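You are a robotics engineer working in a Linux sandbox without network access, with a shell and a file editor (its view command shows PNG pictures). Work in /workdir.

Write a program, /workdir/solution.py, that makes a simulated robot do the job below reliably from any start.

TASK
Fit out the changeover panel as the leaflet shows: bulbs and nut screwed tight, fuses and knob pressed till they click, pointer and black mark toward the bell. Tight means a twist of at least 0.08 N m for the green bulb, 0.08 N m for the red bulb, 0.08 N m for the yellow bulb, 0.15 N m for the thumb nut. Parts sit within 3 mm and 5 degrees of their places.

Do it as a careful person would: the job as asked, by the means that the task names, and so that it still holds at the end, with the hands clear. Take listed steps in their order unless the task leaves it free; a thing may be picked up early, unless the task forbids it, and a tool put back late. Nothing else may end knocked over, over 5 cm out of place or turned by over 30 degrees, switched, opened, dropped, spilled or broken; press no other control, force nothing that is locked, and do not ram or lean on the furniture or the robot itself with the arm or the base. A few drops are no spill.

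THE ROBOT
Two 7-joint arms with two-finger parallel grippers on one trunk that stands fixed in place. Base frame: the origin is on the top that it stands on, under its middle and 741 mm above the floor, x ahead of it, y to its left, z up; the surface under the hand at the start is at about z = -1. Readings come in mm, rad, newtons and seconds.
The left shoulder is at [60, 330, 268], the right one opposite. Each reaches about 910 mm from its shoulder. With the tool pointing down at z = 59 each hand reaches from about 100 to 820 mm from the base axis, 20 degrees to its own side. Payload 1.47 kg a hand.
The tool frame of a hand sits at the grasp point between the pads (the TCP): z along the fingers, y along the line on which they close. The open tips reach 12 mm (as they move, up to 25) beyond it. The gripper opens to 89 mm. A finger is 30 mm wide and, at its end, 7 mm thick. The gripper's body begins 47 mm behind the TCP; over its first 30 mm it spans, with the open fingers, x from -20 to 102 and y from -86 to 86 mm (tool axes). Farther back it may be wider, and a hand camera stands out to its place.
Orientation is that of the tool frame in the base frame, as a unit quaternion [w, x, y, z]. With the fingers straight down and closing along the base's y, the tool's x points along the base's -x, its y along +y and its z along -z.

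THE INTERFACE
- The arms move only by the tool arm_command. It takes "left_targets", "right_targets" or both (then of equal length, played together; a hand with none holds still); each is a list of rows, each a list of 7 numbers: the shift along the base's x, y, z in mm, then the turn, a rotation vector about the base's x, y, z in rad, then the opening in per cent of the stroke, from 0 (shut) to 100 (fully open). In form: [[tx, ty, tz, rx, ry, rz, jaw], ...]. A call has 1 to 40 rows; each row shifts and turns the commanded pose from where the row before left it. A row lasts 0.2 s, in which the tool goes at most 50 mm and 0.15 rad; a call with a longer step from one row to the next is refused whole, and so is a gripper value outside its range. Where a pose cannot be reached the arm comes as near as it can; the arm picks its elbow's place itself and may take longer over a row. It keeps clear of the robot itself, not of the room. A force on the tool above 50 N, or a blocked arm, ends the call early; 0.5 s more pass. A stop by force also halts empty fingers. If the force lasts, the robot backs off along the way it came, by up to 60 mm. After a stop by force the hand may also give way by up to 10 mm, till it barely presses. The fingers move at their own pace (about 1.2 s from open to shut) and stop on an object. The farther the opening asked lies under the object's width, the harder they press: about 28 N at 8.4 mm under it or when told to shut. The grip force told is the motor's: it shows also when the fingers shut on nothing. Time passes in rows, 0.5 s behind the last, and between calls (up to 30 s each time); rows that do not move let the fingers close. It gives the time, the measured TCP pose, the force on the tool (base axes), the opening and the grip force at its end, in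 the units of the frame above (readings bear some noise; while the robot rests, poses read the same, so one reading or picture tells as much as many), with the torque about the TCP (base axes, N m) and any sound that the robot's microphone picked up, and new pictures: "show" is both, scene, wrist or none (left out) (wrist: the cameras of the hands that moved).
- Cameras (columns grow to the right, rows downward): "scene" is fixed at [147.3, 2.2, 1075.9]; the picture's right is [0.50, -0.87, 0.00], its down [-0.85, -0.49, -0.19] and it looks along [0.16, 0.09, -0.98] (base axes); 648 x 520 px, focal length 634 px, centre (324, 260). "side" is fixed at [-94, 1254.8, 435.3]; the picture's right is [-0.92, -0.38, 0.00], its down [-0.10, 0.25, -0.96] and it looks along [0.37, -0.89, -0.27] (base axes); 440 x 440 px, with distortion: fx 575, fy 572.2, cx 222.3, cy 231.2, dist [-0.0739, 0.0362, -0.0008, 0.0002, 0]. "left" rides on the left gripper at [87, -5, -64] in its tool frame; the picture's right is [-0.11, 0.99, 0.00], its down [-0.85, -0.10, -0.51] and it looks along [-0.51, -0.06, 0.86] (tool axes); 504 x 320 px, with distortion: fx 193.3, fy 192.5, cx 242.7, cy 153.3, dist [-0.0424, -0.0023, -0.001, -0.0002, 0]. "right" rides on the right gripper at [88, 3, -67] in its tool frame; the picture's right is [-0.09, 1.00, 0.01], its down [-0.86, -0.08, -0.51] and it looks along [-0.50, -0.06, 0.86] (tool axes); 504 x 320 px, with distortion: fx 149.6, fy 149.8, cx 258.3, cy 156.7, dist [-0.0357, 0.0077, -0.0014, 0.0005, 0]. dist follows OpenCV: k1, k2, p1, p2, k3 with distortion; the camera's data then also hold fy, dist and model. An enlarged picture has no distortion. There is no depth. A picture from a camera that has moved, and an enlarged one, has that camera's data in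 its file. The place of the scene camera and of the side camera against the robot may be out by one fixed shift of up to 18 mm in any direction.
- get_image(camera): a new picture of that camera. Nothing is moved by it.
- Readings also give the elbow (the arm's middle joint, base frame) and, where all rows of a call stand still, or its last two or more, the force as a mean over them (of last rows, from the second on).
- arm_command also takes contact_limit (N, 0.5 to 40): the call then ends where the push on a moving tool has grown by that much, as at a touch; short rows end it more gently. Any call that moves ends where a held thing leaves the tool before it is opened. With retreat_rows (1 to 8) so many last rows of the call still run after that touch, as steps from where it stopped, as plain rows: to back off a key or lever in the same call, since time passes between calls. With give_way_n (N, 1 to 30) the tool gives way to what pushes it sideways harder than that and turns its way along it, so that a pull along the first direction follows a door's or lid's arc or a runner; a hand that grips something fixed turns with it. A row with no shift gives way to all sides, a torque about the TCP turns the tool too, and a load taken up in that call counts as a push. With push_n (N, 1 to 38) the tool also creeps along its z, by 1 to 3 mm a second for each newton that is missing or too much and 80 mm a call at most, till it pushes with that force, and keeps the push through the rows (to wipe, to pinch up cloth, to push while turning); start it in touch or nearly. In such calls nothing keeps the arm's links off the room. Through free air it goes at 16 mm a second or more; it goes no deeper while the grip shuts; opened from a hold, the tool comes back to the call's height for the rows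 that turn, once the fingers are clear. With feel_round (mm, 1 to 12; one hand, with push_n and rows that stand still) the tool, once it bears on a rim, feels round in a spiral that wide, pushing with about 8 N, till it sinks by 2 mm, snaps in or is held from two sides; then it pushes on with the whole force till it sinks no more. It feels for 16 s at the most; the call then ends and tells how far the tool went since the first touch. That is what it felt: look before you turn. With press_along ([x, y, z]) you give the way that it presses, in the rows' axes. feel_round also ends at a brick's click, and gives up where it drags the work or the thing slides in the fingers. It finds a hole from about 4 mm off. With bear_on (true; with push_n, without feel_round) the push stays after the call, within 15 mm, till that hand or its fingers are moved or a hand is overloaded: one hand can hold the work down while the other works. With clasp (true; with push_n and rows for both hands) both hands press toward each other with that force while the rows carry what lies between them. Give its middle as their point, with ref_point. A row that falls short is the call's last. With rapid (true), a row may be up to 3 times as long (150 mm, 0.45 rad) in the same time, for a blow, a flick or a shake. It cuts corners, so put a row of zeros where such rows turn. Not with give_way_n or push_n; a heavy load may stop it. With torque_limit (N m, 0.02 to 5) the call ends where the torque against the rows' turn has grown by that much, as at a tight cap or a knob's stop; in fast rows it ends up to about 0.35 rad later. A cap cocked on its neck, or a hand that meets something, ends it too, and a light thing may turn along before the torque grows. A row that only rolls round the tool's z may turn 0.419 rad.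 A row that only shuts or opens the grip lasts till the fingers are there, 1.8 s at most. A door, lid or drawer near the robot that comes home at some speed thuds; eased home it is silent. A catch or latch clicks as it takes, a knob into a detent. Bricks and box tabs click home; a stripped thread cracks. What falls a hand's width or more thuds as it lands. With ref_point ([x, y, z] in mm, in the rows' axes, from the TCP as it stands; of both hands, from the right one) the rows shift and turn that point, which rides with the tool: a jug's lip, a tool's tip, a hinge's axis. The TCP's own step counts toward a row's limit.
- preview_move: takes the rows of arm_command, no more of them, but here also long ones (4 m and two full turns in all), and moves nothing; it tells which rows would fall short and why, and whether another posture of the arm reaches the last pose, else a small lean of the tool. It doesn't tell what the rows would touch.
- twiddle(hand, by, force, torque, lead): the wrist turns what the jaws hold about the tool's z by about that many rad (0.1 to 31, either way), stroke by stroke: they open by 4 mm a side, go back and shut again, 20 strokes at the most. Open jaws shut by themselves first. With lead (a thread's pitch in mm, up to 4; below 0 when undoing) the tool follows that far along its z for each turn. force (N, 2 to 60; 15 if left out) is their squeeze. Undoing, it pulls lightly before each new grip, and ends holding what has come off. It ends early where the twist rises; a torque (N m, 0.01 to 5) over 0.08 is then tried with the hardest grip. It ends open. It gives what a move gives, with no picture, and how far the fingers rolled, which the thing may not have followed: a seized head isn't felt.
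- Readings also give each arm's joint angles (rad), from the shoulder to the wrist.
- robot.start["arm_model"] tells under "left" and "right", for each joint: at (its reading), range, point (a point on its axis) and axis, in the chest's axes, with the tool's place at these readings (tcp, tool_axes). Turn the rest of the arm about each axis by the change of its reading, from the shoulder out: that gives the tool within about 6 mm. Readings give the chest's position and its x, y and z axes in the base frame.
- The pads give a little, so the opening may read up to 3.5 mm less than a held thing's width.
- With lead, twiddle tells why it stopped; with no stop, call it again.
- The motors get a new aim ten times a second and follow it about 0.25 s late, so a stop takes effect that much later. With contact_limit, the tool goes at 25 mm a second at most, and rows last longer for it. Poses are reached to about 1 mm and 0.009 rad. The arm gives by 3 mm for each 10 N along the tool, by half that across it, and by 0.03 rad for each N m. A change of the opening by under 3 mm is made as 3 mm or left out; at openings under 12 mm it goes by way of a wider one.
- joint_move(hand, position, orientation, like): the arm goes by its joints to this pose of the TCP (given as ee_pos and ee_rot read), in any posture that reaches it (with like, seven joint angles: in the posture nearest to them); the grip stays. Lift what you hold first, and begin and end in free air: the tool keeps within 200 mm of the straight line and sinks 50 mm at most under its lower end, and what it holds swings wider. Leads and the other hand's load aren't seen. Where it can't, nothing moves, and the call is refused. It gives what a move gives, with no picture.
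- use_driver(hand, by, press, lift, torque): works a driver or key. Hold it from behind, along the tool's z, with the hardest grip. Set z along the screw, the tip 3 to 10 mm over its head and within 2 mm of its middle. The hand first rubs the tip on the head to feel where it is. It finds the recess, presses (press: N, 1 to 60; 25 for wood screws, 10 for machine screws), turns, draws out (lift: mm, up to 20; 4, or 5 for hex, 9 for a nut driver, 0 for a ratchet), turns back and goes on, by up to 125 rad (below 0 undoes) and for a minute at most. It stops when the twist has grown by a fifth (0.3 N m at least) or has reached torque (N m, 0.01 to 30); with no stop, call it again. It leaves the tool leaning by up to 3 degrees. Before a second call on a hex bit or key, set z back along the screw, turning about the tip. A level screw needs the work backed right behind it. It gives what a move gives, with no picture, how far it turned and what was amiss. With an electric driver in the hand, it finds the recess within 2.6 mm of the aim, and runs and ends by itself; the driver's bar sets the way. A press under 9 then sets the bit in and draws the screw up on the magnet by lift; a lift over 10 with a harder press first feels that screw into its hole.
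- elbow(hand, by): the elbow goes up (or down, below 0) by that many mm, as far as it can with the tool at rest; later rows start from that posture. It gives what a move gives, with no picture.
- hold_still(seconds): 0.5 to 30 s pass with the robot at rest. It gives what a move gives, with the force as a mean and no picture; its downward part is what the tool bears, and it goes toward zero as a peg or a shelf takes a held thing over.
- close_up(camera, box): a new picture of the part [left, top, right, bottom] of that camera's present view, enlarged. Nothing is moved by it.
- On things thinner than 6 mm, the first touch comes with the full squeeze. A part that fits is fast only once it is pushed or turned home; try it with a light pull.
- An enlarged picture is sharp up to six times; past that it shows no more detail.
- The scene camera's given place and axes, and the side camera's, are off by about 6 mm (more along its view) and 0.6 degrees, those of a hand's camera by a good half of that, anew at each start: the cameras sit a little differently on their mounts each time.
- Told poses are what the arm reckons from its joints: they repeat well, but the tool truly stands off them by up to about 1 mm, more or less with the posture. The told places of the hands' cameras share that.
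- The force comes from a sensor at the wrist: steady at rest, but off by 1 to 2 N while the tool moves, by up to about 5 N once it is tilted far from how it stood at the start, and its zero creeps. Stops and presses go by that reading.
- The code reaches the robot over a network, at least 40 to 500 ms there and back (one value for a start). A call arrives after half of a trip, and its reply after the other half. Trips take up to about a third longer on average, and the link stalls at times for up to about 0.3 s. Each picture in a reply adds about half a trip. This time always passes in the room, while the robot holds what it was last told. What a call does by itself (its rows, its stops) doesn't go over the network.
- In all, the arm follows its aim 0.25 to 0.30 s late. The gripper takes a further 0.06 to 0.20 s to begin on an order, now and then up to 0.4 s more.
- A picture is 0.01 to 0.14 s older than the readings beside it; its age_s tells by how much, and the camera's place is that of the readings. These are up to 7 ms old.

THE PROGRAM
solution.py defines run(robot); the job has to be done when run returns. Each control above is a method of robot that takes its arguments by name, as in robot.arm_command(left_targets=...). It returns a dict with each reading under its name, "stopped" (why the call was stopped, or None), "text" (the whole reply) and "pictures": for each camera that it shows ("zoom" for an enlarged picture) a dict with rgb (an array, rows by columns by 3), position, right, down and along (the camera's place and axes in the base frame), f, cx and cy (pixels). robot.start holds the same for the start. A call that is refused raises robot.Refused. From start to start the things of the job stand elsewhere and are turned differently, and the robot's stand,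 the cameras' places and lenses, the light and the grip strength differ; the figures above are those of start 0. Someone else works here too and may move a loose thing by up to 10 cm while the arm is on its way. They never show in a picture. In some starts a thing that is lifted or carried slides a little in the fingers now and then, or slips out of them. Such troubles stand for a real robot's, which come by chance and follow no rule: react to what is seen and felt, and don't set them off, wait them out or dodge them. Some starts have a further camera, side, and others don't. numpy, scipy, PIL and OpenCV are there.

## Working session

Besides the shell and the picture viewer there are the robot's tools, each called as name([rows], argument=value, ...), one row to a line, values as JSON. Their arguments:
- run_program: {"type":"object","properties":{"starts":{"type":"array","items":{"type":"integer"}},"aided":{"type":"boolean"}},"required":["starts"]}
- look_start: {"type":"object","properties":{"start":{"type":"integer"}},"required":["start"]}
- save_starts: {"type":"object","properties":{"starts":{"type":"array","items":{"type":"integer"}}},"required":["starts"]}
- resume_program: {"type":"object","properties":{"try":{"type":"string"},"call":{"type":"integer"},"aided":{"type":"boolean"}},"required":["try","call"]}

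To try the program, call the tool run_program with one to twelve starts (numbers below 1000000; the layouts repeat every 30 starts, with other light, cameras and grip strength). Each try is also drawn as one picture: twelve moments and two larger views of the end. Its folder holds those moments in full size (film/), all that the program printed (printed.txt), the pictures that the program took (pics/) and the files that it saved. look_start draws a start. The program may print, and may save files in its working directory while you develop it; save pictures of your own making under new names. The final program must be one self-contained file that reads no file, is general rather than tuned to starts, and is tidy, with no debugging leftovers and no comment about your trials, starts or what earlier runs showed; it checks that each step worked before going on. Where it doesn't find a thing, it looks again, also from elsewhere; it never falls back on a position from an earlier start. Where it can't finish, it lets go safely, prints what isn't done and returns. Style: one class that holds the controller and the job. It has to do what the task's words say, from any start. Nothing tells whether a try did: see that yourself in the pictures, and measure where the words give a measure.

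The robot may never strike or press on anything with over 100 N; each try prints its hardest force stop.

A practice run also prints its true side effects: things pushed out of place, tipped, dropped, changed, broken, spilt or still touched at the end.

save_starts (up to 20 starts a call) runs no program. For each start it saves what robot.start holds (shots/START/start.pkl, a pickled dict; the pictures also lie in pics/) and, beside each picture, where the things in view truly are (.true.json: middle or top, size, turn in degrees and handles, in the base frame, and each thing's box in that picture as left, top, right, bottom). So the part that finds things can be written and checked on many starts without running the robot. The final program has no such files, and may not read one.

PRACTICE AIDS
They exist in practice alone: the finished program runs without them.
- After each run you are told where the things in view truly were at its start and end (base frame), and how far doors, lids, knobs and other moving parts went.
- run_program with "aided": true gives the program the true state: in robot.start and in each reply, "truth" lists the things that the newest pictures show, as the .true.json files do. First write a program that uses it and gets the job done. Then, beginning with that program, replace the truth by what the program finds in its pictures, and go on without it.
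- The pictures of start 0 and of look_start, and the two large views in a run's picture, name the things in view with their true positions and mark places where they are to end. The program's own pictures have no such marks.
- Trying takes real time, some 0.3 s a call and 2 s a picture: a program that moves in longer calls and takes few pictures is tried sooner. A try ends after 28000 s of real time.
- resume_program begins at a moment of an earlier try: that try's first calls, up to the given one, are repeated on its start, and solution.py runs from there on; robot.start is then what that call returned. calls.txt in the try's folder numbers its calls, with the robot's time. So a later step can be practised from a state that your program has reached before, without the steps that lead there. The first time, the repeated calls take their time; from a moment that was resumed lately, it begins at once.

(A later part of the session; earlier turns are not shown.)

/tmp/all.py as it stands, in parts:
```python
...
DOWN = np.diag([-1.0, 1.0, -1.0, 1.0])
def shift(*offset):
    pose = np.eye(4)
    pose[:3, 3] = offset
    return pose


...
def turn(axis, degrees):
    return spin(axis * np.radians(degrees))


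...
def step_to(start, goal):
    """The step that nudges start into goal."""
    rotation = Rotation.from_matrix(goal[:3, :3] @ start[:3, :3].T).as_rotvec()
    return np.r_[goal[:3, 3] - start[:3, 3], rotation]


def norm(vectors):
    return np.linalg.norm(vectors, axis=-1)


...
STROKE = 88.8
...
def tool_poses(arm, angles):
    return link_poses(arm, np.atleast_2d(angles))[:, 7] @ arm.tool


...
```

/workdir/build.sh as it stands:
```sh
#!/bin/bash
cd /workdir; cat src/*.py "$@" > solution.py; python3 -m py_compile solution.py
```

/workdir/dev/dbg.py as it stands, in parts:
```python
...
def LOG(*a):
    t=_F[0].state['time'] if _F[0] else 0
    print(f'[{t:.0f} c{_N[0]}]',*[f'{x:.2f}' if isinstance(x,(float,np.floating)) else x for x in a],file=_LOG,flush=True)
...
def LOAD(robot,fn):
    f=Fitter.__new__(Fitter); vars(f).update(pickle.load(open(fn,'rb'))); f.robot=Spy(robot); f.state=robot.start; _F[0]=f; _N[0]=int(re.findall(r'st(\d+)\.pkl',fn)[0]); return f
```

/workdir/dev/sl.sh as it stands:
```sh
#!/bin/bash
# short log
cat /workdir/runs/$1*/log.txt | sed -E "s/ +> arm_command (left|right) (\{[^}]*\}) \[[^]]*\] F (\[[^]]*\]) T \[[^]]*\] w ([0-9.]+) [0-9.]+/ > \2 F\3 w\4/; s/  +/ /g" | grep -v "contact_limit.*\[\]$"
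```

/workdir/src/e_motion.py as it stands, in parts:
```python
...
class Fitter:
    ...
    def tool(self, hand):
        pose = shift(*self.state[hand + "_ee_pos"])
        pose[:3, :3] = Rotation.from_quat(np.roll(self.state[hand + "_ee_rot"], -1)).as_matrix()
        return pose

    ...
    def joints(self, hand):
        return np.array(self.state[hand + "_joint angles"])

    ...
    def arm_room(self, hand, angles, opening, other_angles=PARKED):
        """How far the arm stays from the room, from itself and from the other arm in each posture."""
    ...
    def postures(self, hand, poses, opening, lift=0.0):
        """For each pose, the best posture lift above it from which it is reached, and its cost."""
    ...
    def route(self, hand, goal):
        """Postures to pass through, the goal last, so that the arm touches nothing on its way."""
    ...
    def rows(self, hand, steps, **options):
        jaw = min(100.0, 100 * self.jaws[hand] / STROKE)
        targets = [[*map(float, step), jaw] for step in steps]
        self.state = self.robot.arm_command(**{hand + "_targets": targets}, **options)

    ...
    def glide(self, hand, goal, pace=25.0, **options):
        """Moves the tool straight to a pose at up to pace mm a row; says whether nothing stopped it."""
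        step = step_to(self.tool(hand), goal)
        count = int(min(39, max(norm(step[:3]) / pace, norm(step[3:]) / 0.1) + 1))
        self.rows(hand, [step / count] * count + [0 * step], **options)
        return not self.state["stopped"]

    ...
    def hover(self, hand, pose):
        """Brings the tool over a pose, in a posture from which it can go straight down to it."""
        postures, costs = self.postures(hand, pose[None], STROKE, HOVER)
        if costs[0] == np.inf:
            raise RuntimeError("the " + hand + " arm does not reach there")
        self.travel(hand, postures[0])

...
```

View /workdir/runs/015_start7/film.png

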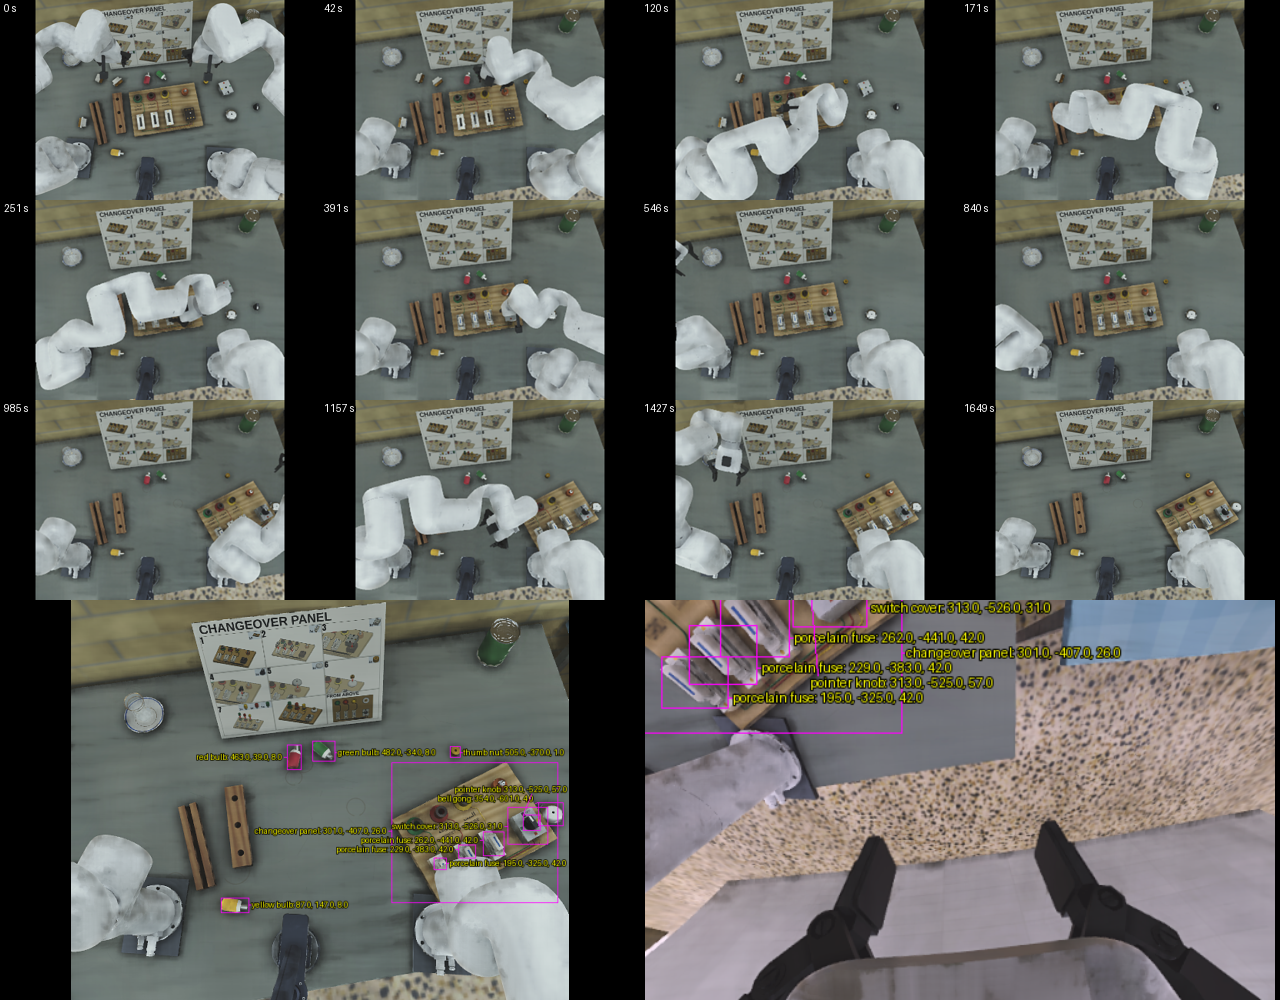

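```bash
cd /workdir && grep -B3 -A2 "passed its limit" runs/015_start7/log.txt | cut -c1-330 | head -8; grep -h END runs/015*/log.txt; echo; dev/sl.sh 015_start0 | grep -v -E "found|calib|^ ?\[ ?-?[0-9.]+ +-?[0-9]|SAVED|search|refit|leaflet|push_n': [0-9]+\}.*\[\]" | cut -c1-170 | head -90
```

```text
[847 c452] search [ 530.   -150.      3.75] right -0.02 [('knob', None)]
[854 c456] search [-40.    90.     3.75] right 0.00 [('knob', None)]
[859 c459] search [  20.   -480.      3.75] right -0.02 [('knob', None)]
[859 c460]    > joint_move right {} [217.7, -464.5, 94.1] F [-0.5, 0.7, 1.3] T [-0.15, -0.14, 0.1] w 88.30 0.10 ['stops so far: 1, the hardest at 67 N', 'stopped (right hand): the force on the tool passed its limit at 67 N (the readings are from after the stop); the commanded pose is now the measured one']
[863 c460] SETBACK knob the right arm was stopped: stopped (right hand): the force on the tool passed its limit at 67 N (the readings are from after the stop); the commanded pose is now the measured one
[863 c461]    > joint_move right {} [141.9, -692.7, 276.8] F [-0.3, 0.1, -0.4] T [-0.01, -0.02, 0.06] w 88.30 0.10 ['stops so far: 1, the hardest at 67 N']
[866 c470] found nut None 1.62 [ 504.39 -369.35    0.77]
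[1271 c682] END real 1543.56 cpu 273.06
[139 c115] END real 378.02 cpu 159.98
[506 c247] END real 607.64 cpu 162.79
[1646 c844] END real 1662.12 cpu 269.88

[46 c28] tea glass (np.float32(1.6170635), array([567.29, 606.85, -1.82]))
[46 c28] tin (np.float32(0.6033628), array([521.11, 559.56, -1.69]))
[46 c28] PLAN fuse left True 2.25 40 58 29.52 [468.78 413.35 9.14] [237.08 184.24 28.28]
[88 c39] gripped 40.00 40 23.10 [-0.2 -0.4 0.5]
[90 c41] hold fuse 0.87 [-0.46 -0.23 -0.02 -0.05 -0.23 0.11] 40.00
[96 c45] hold fuse 0.93 [ 0.1 -0.06 0.03 0.05 0.26 -0.06] 40.00
[96 c46] panel 0.91 [ 0.62 1.37 -0.16] [ 0.04 -0.05 -0.1 ]
[103 c51] sunk fuse [ 0.28 -0.18 9.46 -0.08 -0.1 -0.27]
[105 c53] hold fuse 0.94 [ 0.07 0.01 -0.05 0. 0.04 -0.02] 40.00
[105 c54] panel 0.92 [-0.21 -0.34 0.09] [ 0.05 -0.07 0.03]
[109 c56] sunk fuse [-0.24 0.02 9.5 -0.02 0.08 0.26]
[109 c57] > {'push_n': 5, 'feel_round': 3} F[0.6, -0.2, 0.8] w40.00 ['the left tool went since the first touch: [0.4, 0.2, -1.7]', 'stopped in row 12 (left hand): it sank
[117 c57] sunk fuse [ 0.03 -0.19 7.76 -0.69 -0.07 0.74]
[118 c59] hold fuse 0.93 [ 0.1 -0.04 -0.06 -0.01 0.05 -0. ] 40.00
[118 c60] panel 0.93 [-0.37 0.25 0.29] [ 0.08 -0.03 0.03]
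[126 c65] sunk fuse [ 0.13 0.14 9.21 -0.11 0.39 0.2 ]
[126 c66] > {'push_n': 5, 'feel_round': 5} F[-1.2, 0.5, 8.3] w40.00 ['the left tool went since the first touch: [-1.6, -0.2, -1.4]']
[142 c66] sunk fuse [-0.25 0.25 8.01 1.35 0.93 -1.66]
[144 c67] SETBACK fuse it does not go into its place
[152 c72] > {'contact_limit': 3} F[-0.2, -1.4, 0.5] w40.00 ['stopped in row 8 (left hand)']
[160 c84] PLAN fuse left True 2.26 40 58 30.03 [467.88 412.65 9.3 ] [237.12 185.52 28.28]
[195 c94] gripped 40.00 40 22.00 [-0.3 0. 0.7]
[196 c96] hold fuse 0.86 [-0.46 -0.21 0.04 0.06 -0.21 -0.01] 40.00
[196 c97] > joint_move left {} [464.9, 324.0, 140.0] F [0.4, -2.1, 0.1] T [0.22, 0.04, -0.16] w 31.20 0.10 ['stopped (left hand): the held thing left the tool; the comman
[198 c97] SETBACK fuse the left arm was stopped: stopped (left hand): the held thing left the tool; the commanded pose is now the measured one
[204 c109] PLAN fuse left True 2.45 40 58 30.60 [267.79 493.15 9.42] [237.12 185.52 28.28]
[240 c119] gripped 40.00 40 23.20 [ 0.6 -0.4 -0.2]
[242 c121] hold fuse 0.89 [-0.68 -0.24 0.56 0.08 -0.31 -0.06] 40.00
[248 c124] hold fuse 0.92 [ 0.12 -0.05 -0.11 0.03 0.03 -0.02] 40.00
[248 c125] panel 0.92 [ 0.42 -0.15 -0.3 ] [ 0.02 -0.07 -0.09]
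[255 c130] sunk fuse [-0.17 0.18 9.69 0.23 0.16 -0.12]
[256 c132] hold fuse 0.93 [ 0.06 -0.02 -0.05 0.02 0.02 -0. ] 40.00
[256 c133] panel 0.93 [-0.14 0.2 0.04] [ 0.06 -0.06 0.04]
[261 c135] sunk fuse [-0.11 0.28 8.36 -0.18 0.15 -0.19]
[261 c136] > {'push_n': 5, 'feel_round': 3} F[0.7, 0.0, 0.4] w40.00 ['the left tool went since the first touch: [0.4, 0.2, -2.6]', 'stopped in row 12 (left hand): it sank
[270 c136] sunk fuse [ 0.17 0.02 5.66 -0.63 -0.15 0.34]
[285 c142] panel 0.94 [ 0.6 -1.15 0.02] [0.01 0.03 0.03]
[285 c143] inspect fuse 0.81 [ 1.06 -0.04 1.93 -0.85 -0.04 0.35]
[289 c146] > {'contact_limit': 3} F[0.0, 0.3, 0.4] w0.00 ['stopped in row 5 (right hand)']
[290 c146] touch 6.55
[292 c147] pressed 6.25
[294 c148] pressed 5.55
[294 c149] > {'push_n': 30} F[-4.8, -9.3, 30.9] w0.00 ['heard: snap']
[296 c149] pressed 0.75
[301 c153] inspect fuse 0.76 [-0.04 -0. 0.03 -0.08 0.33 0.07]
[301 c153] PLAN fuse left False 3.70 52 70 1.93 [470.82 323.09 8.69] [450. 301.9 9.28]
[327 c164] gripped 51.90 52 22.30 [ 0.7 -0.3 0.3]
[328 c166] hold fuse 0.93 [-0.55 -0.23 0.3 -0.41 0.24 0.08] 51.90
[332 c168] hold fuse 0.87 [ 0.3 -0.22 0.83 0.16 2.22 -0.27] 51.90
[335 c170] > {'contact_limit': 3} F[-0.2, -0.3, 0.5] w51.90 ['stopped in row 8 (left hand)']
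[340 c172] PLAN fuse left True 2.56 40 58 35.00 [450. 301.9 9.28] [244.25 117.71 28.28]
[354 c182] gripped 40.00 40 22.50 [-0.1 -0.7 -0.4]
[355 c184] hold fuse 0.93 [-0.53 -0.19 0.36 0.14 -0.05 -0.12] 40.00
[361 c188] hold fuse 0.94 [ 0.01 -0.03 0.04 0.04 0.06 -0.05] 40.00
[361 c189] panel 0.89 [-1.04 0.58 0.06] [ 0.06 -0.15 -0.06]
[368 c194] sunk fuse [ 0.06 -0.01 7.84 0.25 0.19 -0.31]
[370 c196] hold fuse 0.95 [ 0.21 -0. 0.33 0.01 0.69 -0.02] 40.00
[370 c197] panel 0.90 [ 0.24 0.17 -0.11] [ 0.05 -0.22 0.01]
[374 c199] sunk fuse [-0.15 0.1 7.4 -0.23 0.23 0.21]
[374 c200] > {'push_n': 5, 'feel_round': 3} F[0.8, 0.4, 0.7] w40.00 ['the left tool went since the first touch: [0.5, -0.3, -3.0]', 'stopped in row 12 (left hand): it san
[379 c200] sunk fuse [-0.35 0.3 4.55 -0.53 0.64 0.29]
[393 c206] panel 0.92 [ 0.53 -0.47 -0.45] [0.09 0.03 0.13]
[393 c207] inspect fuse 0.84 [ 0.07 -0.2 2.33 -0.9 0.98 0.34]
[397 c210] > {'contact_limit': 3} F[0.1, -0.3, 0.2] w0.00 ['stopped in row 5 (right hand)']
[399 c210] touch 5.95
[401 c211] pressed 4.55
[401 c212] > {'push_n': 22} F[-2.8, -6.7, 21.8] w0.00 ['heard: snap']
[403 c212] pressed 0.95
[408 c216] inspect fuse 0.85 [ 0.25 -0.19 0.04 0. -0.05 -0.08]
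[408 c216] PLAN fuse left True 3.72 40 58 34.90 [355.18 381.11 12.39] [250.33 51.28 28.28]
[428 c227] gripped 40.00 40 23.00 [ 0. -0.6 -0.2]
[429 c229] hold fuse 0.87 [-0.34 -0.2 0.35 0.08 -0.12 -0.09] 40.00
[436 c233] hold fuse 0.89 [ 0.38 -0.12 -0.15 0.06 0.3 -0.06] 40.00
[436 c234] panel 0.88 [-1.02 0.66 0.08] [-0.02 -0.25 -0.19]
[443 c239] sunk fuse [-0.02 -0.15 9.14 -0.21 0.38 0.04]
[444 c241] hold fuse 0.89 [ 0.19 0. -0.17 0.01 0.05 -0.01] 40.00
[444 c242] panel 0.89 [-0.2 -0.05 -0.01] [ 0.01 -0.18 0.07]
[452 c247] sunk fuse [ 0.29 -0.27 9.31 0.09 0.01 -0.12]
[452 c248] > {'push_n': 5, 'feel_round': 3} F[0.5, 0.1, 0.5] w40.00 ['the left tool went since the first touch: [0.6, -0.3, -1.3]', 'stopped in row 12 (left hand): it san
[458 c248] sunk fuse [ 0.49 0.13 8.06 -0.5 0.11 -0.31]
[459 c250] hold fuse 0.88 [ 0.29 0. 0.1 -0.01 0.45 0.01] 40.00
[459 c251] panel 0.89 [0.2 0. 0.03] [ 0.05 -0.22 -0.12]
[466 c255] sunk fuse [ 0.05 -0.23 8.81 -0.16 0.16 0.23]
[466 c256] > {'push_n': 5, 'feel_round': 5} F[-0.2, -2.3, 5.2] w40.00 ['the left tool went since the first touch: [-0.1, -3.5, -1.4]']
[483 c256] sunk fuse [ 3.37 0.52 7.4 -0.04 0.13 -1.56]
[484 c257] SETBACK fuse it does not go into its place
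[492 c262] > {'contact_limit': 3} F[-0.4, -0.8, -1.2] w40.00 ['stopped in row 8 (left hand)']
[500 c274] PLAN fuse left True 2.37 40 58 28.98 [354.72 382.03 8.97] [249.31 51.9 28.28]
[534 c284] gripped 40.00 40 22.30 [ 0.1 -0.2 -0.4]
[535 c286] hold fuse 0.90 [-0.64 -0.26 0.26 -0.1 -0.39 0.11] 40.00
```

```bash
cd /workdir && for s in 1 3; do dev/sl.sh 015_start$s | grep -E "PLAN|REFUSED|SETBACK|SAVED|refit|search" | cut -c1-170 | awk '!s[substr($0,index($0,"]"))]++' | head -24; echo; done; dev/sl.sh 015_start0 | grep -B14 "did not click" | cut -c1-170
```

```text
[47 c28] SAVED 28
[47 c28] PLAN fuse right True 2.23 40 58 24.90 [195.84 -75.91 5.25] [301.16 -30.93 24.28]
[76 c31] refit fuse 0.85 [ 0.29 -0.68 0.2 -0.1 0.07 0.03]
[80 c34] refit fuse 0.82 [ 0.59 -0.34 -0.34 -0.3 -0.28 0.31]
[86 c41] REFUSED joint_move it found no way there; nothing moved
[86 c41] SETBACK fuse it found no way there; nothing moved
[100 c57] SAVED 57
[100 c57] PLAN fuse right True 2.25 40 58 24.66 [195.35 -76.25 5.17] [301.16 -30.93 24.28]
[129 c60] refit fuse 0.84 [ 0.5 -0.52 0.36 -0.17 -0.18 -0.14]
[132 c63] refit fuse 0.45 [ 0.01 0.14 0.12 -0.02 -0.11 0.14]
[132 c63] SETBACK fuse it no longer lies where it did
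[139 c75] SAVED 75
[139 c75] PLAN fuse right True 3.28 40 58 26.12 [63.4 56.88 5.64] [301.16 -30.93 24.28]
[139 c85] SAVED 85
[139 c85] PLAN fuse right True 3.28 40 58 26.12 [63.41 56.88 5.64] [301.16 -30.93 24.28]
[139 c95] SAVED 95
[139 c95] PLAN fuse right True 3.26 40 58 26.11 [63.41 56.88 5.64] [301.16 -30.93 24.28]
[139 c105] SAVED 105
[139 c105] PLAN fuse right True 3.27 40 58 26.11 [63.41 56.88 5.64] [301.16 -30.93 24.28]

[58 c29] SAVED 29
[58 c29] PLAN fuse left True 2.64 40 58 23.31 [476.05 336.23 10.03] [256.04 263.68 29.58]
[94 c33] refit fuse 0.80 [ 0.56 -0.89 0.6 0.8 0.33 0.45]
[99 c36] refit fuse 0.87 [ 0.05 0.46 -0.08 0.96 0.25 -0.03]
[162 c75] SAVED 75
[162 c75] PLAN fuse left True 3.07 40 58 34.33 [ 84.43 236.42 10.33] [251.34 196.42 29.58]
[169 c78] refit fuse 0.81 [ 0.65 -0.34 0.28 0.46 -0.31 0.57]
[174 c81] refit fuse 0.86 [-0.25 0.51 -0.11 0.83 -0.42 -0.33]
[182 c88] REFUSED joint_move it found no way there; nothing moved
[182 c88] SETBACK fuse it found no way there; nothing moved
[199 c104] SAVED 104
[199 c104] PLAN fuse left True 3.11 40 58 34.72 [ 85.02 235.87 10.44] [251.34 196.42 29.58]
[229 c107] refit fuse 0.84 [ 0.54 -0.18 0.29 0.3 -0.17 0.58]
[234 c110] refit fuse 0.87 [-0.13 0.17 -0.03 0.37 -0.22 -0.2 ]
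[258 c133] SAVED 133
[258 c133] PLAN fuse left True 3.12 40 58 31.26 [374.95 542.88 10.94] [251.34 196.42 29.58]
[290 c136] refit fuse 0.85 [ 1.23 -0.65 -0.43 0.46 0.84 0.3 ]
[295 c139] refit fuse 0.90 [ 0.19 0.12 -0.18 0.27 0.17 0.24]
[321 c162] SAVED 162
[321 c162] PLAN fuse left True 3.15 40 58 27.61 [375.61 542.42 11.37] [251.34 196.42 29.58]
[354 c165] refit fuse 0.71 [ 1.8 -0.65 -0.44 0.33 1.02 0.61]
[358 c168] refit fuse 0.87 [-0.32 0.25 -0.25 0.31 1.16 0.02]
[381 c189] SAVED 189
[381 c189] PLAN fuse left True 3.14 40 58 27.17 [376.2 542.37 11.24] [251.34 196.42 29.58]

[801 c434] inspect fuse 0.84 [ 0.07 -0.18 2.54 -1.07 0.86 0.55]
[804 c437] > {'contact_limit': 3} F[0.4, -0.4, -0.2] w0.00 ['stopped in row 5 (right hand)']
[806 c437] touch 6.05
[806 c438] > {'push_n': 12} F[-1.2, -3.5, 11.6] w0.00 []
[808 c438] pressed 5.95
[808 c439] > {'push_n': 22} F[-3.7, -4.2, 22.4] w0.00 []
[810 c439] pressed 4.65
[810 c440] > {'push_n': 30} F[-5.6, -7.8, 29.3] w0.00 []
[812 c440] pressed 4.55
[812 c441] > {'push_n': 38} F[-7.3, -10.0, 39.0] w0.00 []
[814 c441] pressed 4.45
[814 c442] > {'push_n': 38} F[-6.9, -10.2, 39.1] w0.00 []
[816 c442] pressed 4.35
[816 c443] > {} F[-0.1, 4.9, 13.8] w0.00 ['heard: snap']
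[819 c444] SETBACK fuse it did not click home
```

```bash
cd /workdir && cat > dev/e7.py <<'E'
def run(robot):
    f=LOAD(robot,'/workdir/runs/015_start3/st29.pkl'); h='left'; arm=f.arms[h]; P=f.fixtures['panel']
    pose=P@shift(60,10,110)@turn(Z,90)@DOWN; f.hover(h,pose); f.glide(h,pose)
    def rep(tag): LOG(tag,step_to(pose,f.tool(h))*[1,1,1,1e3,1e3,1e3],(f.joints(h)-q0)*1e3)
    q0=f.joints(h); rep('start')
    for k in range(3): f.rows(h,np.zeros((2,6))); rep('still')
    for ax in (0,1):
        for d in [0.3]*5+[-0.3]*5: f.rows(h,[np.eye(6)[ax]*d,np.zeros(6)]); rep(f'{ax} {d}')
    rng=np.random.default_rng(1); 
    for k in range(45):
        while True:
            p=shift(rng.uniform(100,500),rng.uniform(-200,600),rng.uniform(200,260))@turn(Z,rng.uniform(0,360))@turn(Y,rng.uniform(-35,62))@DOWN
            q,c=f.postures(h,p[None],STROKE)
            if c[0]<1.5 and len(f.route(h,q[0]))==1: break
        q=q[0]; a=f.joints(h); path=np.linspace(a,q,40); T=tool_poses(arm,path)[:,:3,3]; u=T[-1]-T[0]
        s=np.clip((T-T[0])@u/(u@u),0,1); dev=norm(T-T[0]-s[:,None]*u).max(); sink=min(T[0,2],T[-1,2])-T[:,2].min(); t=f.state['time']
        try:
            f.state=robot.joint_move(hand=h,position=p[:3,3].tolist(),orientation=np.roll(Rotation.from_matrix(p[:3,:3]).as_quat(),1).tolist(),like=q.tolist()); res=f"dt {f.state['time']-t:.1f} off {np.abs(f.joints(h)-q).max():.2f}"
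        except robot.Refused as e: res='REFUSED'
        LOG(f'dq {np.abs(q-a).max():.2f} j{np.abs(q-a).argmax()} len {norm(np.diff(T,axis=0)).sum():.0f} dev {dev:.0f} sink {sink:.0f} room {f.arm_room(h,path,STROKE).min():.0f}',res)
E
./build.sh dev/dbg.py dev/e7.py
```

```text
(no output)
```

resume_program(try="015_start3", call=29)

```text
start 3: the program ran to its end; ended at 269 s after 71 calls; force stops 0; side effects: none; picture: runs/016_start3/film.png
truly, at the start (base frame, mm): changeover panel middle [296.0, 135.0, 32.0], turned -95.0 degrees; switch cover middle [292.0, -224.0, 14.0], turned 31.0 degrees; bell gong middle [376.0, -266.0, 9.0], turned -91.0 degrees; green bulb middle [441.0, 36.0, 13.0], turned -95.0 degrees; red bulb middle [520.0, 433.0, 13.0], turned 15.0 degrees; yellow bulb middle [470.0, 170.0, 13.0], turned -116.0 degrees; porcelain fuse middle [359.0, 549.0, 10.0], turned 160.0 degrees; porcelain fuse middle [479.0, 318.0, 10.0], turned -83.0 degrees; porcelain fuse middle [92.0, 220.0, 10.0], turned -67.0 degrees; pointer knob middle [446.0, -21.0, 10.0], turned -33.0 degrees; thumb nut middle [190.0, -210.0, 6.0], turned -79.0 degrees; leaflet middle [624.0, 98.0, 132.0], turned -93.0 degrees; grooved block middle [336.0, 468.0, 9.0], turned -102.0 degrees; bulb block middle [332.0, 376.0, 11.0], turned -105.0 degrees; istikan tea glass middle [659.0, 539.0, 45.0], turned -93.0 degrees; blue-rimmed tea saucer middle [659.0, 539.0, 9.0], turned -106.0 degrees
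truly, at the end (base frame, mm): changeover panel middle [296.0, 135.0, 32.0], turned -95.0 degrees; switch cover middle [292.0, -224.0, 14.0], turned 31.0 degrees; bell gong middle [376.0, -266.0, 9.0], turned -91.0 degrees; green bulb middle [441.0, 36.0, 13.0], turned -95.0 degrees; red bulb middle [520.0, 433.0, 13.0], turned 15.0 degrees; yellow bulb middle [470.0, 170.0, 13.0], turned -116.0 degrees; porcelain fuse middle [359.0, 549.0, 10.0], turned 160.0 degrees; porcelain fuse middle [479.0, 318.0, 10.0], turned -83.0 degrees; porcelain fuse middle [92.0, 220.0, 10.0], turned -67.0 degrees; pointer knob middle [446.0, -21.0, 10.0], turned -33.0 degrees; thumb nut middle [190.0, -210.0, 6.0], turned -79.0 degrees; bulb block middle [332.0, 376.0, 11.0], turned -105.0 degrees; leaflet middle [624.0, 98.0, 132.0], turned -93.0 degrees
```

```bash
cd /workdir && dev/sl.sh 016 | sed -E 's/^\[[^]]*\] //'
```

```text
start [ 0.11 0.9 -0.28 -2. 0.08 -6.51] [0. 0. 0. 0. 0. 0. 0.]
still [ 0.11 0.7 0.02 -2.08 -1.92 -6.51] [0. 0. 0. 0. 0. 0. 0.]
still [ 0.11 0.8 -0.08 -2.08 -1.92 -6.51] [0. 0. 0. 0. 0. 0. 0.]
still [ 0.11 0.8 -0.08 -2.08 -1.92 -6.51] [0. 0. 0. 0. 0. 0. 0.]
0 0.3 [ 0.11 0.8 -0.08 -2.08 -1.92 -6.51] [0. 0. 0. 0. 0. 0. 0.]
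0 0.3 [ 0.51 -0.1 -0.08 -2.08 -1.92 -6.51] [ 2. 3. 0. -3. 0. 0. 0.]
0 0.3 [ 0.41 -0.1 -0.08 -2.08 -1.92 -6.51] [ 2. 3. 0. -3. 0. 0. 0.]
0 0.3 [ 1.51 0.7 0.02 -2.08 -1.92 -6.51] [ 0. 3. -2. -3. 0. 0. -4.]
0 0.3 [ 1.41 0.7 0.02 -2.08 -1.92 -6.51] [ 0. 3. -2. -3. 0. 0. -2.]
0 -0.3 [ 1.41 0.7 0.02 -2.08 -1.92 -6.51] [ 0. 3. 0. -3. 0. 0. -2.]
0 -0.3 [ 1.41 0.7 0.02 -2.08 -1.92 -6.51] [ 0. 3. 0. -3. 0. 0. -2.]
0 -0.3 [ 0.61 -0.1 0.02 -2.08 -1.92 -6.51] [ 2. 3. 2. -3. 0. 0. 0.]
0 -0.3 [ 0.61 -0.1 0.02 -2.08 -1.92 -6.51] [ 2. 3. 0. -3. 0. 0. 0.]
0 -0.3 [-0.09 0.6 -0.08 -2.08 -1.92 -6.51] [0. 0. 2. 0. 0. 0. 0.]
1 0.3 [ 0.01 0.6 -0.08 -2.08 -1.92 -6.51] [0. 0. 2. 0. 0. 0. 0.]
1 0.3 [ 0.01 0.6 -0.08 -2.08 -1.92 -6.51] [0. 0. 2. 0. 0. 0. 0.]
1 0.3 [ 0.01 0.6 -0.08 -2.08 -1.92 -6.51] [0. 0. 2. 0. 0. 0. 0.]
1 0.3 [ 0.31 2.2 -0.18 -2.08 -1.92 -6.51] [-2. -4. 0. 4. -1. 0. -2.]
1 0.3 [ 0.21 2.1 -0.18 -2.08 -1.92 -6.51] [-2. -4. 0. 4. -1. 0. -2.]
1 -0.3 [ 0.21 2.1 -0.18 -2.08 -1.92 -6.51] [-2. -4. 0. 4. -1. 0. -2.]
1 -0.3 [-0.19 0.5 -0.08 -2.08 -1.92 -6.51] [0. 0. 2. 0. 0. 0. 0.]
1 -0.3 [-0.19 0.6 -0.08 -2.08 -1.92 -6.51] [0. 0. 2. 0. 0. 0. 0.]
1 -0.3 [-0.19 0.6 -0.08 -2.08 -1.92 -6.51] [0. 0. 2. 0. 0. 0. 0.]
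1 -0.3 [-0.19 0.6 -0.08 -2.08 -1.92 -6.51] [0. 0. 2. 0. 0. 0. 0.]
dq 4.24 j6 len 552 dev 104 sink 0 room 43 dt 5.9 off 0.02
dq 2.03 j6 len 113 dev 17 sink 3 room 43 dt 3.4 off 0.00
dq 2.07 j6 len 275 dev 29 sink 8 room 43 dt 3.5 off 0.02
dq 2.60 j6 len 356 dev 38 sink 0 room 43 dt 4.1 off 0.10
dq 1.90 j6 len 172 dev 19 sink 15 room 43 dt 3.2 off 0.08
dq 1.06 j3 len 212 dev 16 sink 0 room 43 dt 2.4 off 0.04
dq 5.05 j6 len 381 dev 64 sink 30 room 43 dt 6.9 off 0.05
dq 5.03 j6 len 673 dev 137 sink 27 room 43 dt 6.8 off 0.28
dq 0.83 j0 len 289 dev 34 sink 0 room 43 dt 2.1 off 0.01
dq 3.50 j6 len 241 dev 23 sink 0 room 43 dt 5.1 off 0.04
dq 0.78 j1 len 253 dev 16 sink 0 room 38 dt 2.0 off 0.01
dq 4.12 j6 len 670 dev 175 sink 0 room 37 dt 5.9 off 0.02
dq 1.45 j2 len 322 dev 79 sink 62 room 42 dt 3.0 off 0.03
dq 1.80 j0 len 591 dev 117 sink 0 room 7 REFUSED
dq 1.10 j4 len 78 dev 23 sink 7 room 43 dt 2.8 off 0.01
dq 3.18 j6 len 129 dev 16 sink 0 room 43 dt 4.7 off 0.04
dq 1.06 j0 len 286 dev 32 sink 1 room 43 dt 2.4 off 0.02
dq 3.98 j6 len 226 dev 72 sink 0 room 38 dt 5.7 off 0.03
dq 4.07 j6 len 179 dev 34 sink 0 room 38 dt 5.7 off 0.04
dq 3.42 j6 len 469 dev 95 sink 0 room 43 dt 5.0 off 0.02
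dq 1.48 j0 len 676 dev 140 sink 0 room 43 dt 3.5 off 0.06
dq 2.49 j6 len 384 dev 32 sink 0 room 43 dt 4.7 off 0.02
dq 0.81 j6 len 185 dev 19 sink 5 room 43 dt 2.1 off 0.01
dq 2.58 j6 len 299 dev 33 sink 0 room 13 REFUSED
dq 0.82 j6 len 245 dev 16 sink 0 room 43 dt 2.5 off 0.02
dq 1.61 j6 len 121 dev 15 sink 0 room 43 dt 2.9 off 0.02
dq 4.13 j6 len 195 dev 7 sink 3 room 43 dt 5.7 off 0.08
dq 2.20 j6 len 723 dev 140 sink 0 room 43 dt 3.7 off 0.01
dq 2.36 j6 len 514 dev 94 sink 30 room 43 dt 3.8 off 0.02
dq 1.85 j6 len 203 dev 38 sink 7 room 43 dt 3.2 off 0.01
dq 1.94 j6 len 300 dev 27 sink 0 room 43 dt 3.3 off 0.08
dq 4.52 j6 len 362 dev 30 sink 0 room 43 dt 6.2 off 0.02
dq 1.24 j0 len 526 dev 92 sink 14 room 43 dt 2.7 off 0.02
dq 0.88 j4 len 368 dev 36 sink 16 room 43 dt 2.3 off 0.00
dq 2.32 j6 len 254 dev 15 sink 11 room 43 dt 3.8 off 0.03
dq 3.32 j6 len 54 dev 8 sink 0 room 43 dt 4.9 off 0.04
dq 1.00 j4 len 197 dev 29 sink 14 room 43 dt 2.2 off 0.01
dq 0.79 j6 len 418 dev 62 sink 0 room 43 dt 2.3 off 0.01
dq 2.17 j0 len 1052 dev 296 sink 0 room 43 dt 4.3 off 0.02
dq 2.98 j6 len 988 dev 265 sink 0 room 43 dt 4.5 off 0.02
dq 1.72 j0 len 700 dev 163 sink 0 room 43 dt 3.8 off 0.06
dq 1.28 j2 len 318 dev 49 sink 0 room 43 dt 3.3 off 0.01
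dq 4.31 j6 len 380 dev 111 sink 0 room 43 dt 6.1 off 0.01
dq 1.85 j0 len 404 dev 68 sink 0 room 43 dt 3.3 off 0.04
dq 0.95 j6 len 95 dev 21 sink 0 room 43 dt 2.2 off 0.09
```

```bash
cd /workdir && wc -l src/*.py dev/*.py && cat build.sh
```

```text
   109 src/a_head.py
   134 src/b_kit.py
   257 src/c_vision.py
   171 src/d_arm.py
   206 src/e_motion.py
   113 src/f_look.py
   197 src/g_plan.py
   266 src/h_work.py
    13 dev/balls.py
    37 dev/dbg.py
    24 dev/det.py
     9 dev/e1.py
    18 dev/e2.py
    36 dev/e3.py
    35 dev/e4.py
    50 dev/e5.py
    36 dev/e6.py
    20 dev/e7.py
    39 dev/lib.py
    13 dev/main.py
    44 dev/measure.py
    29 dev/measure2.py
    11 dev/mont.py
    13 dev/plan.py
    14 dev/t.py
    21 dev/tri.py
    44 dev/xlib.py
  1959 total
#!/bin/bash
cd /workdir; cat src/*.py "$@" > solution.py; python3 -m py_compile solution.py
```

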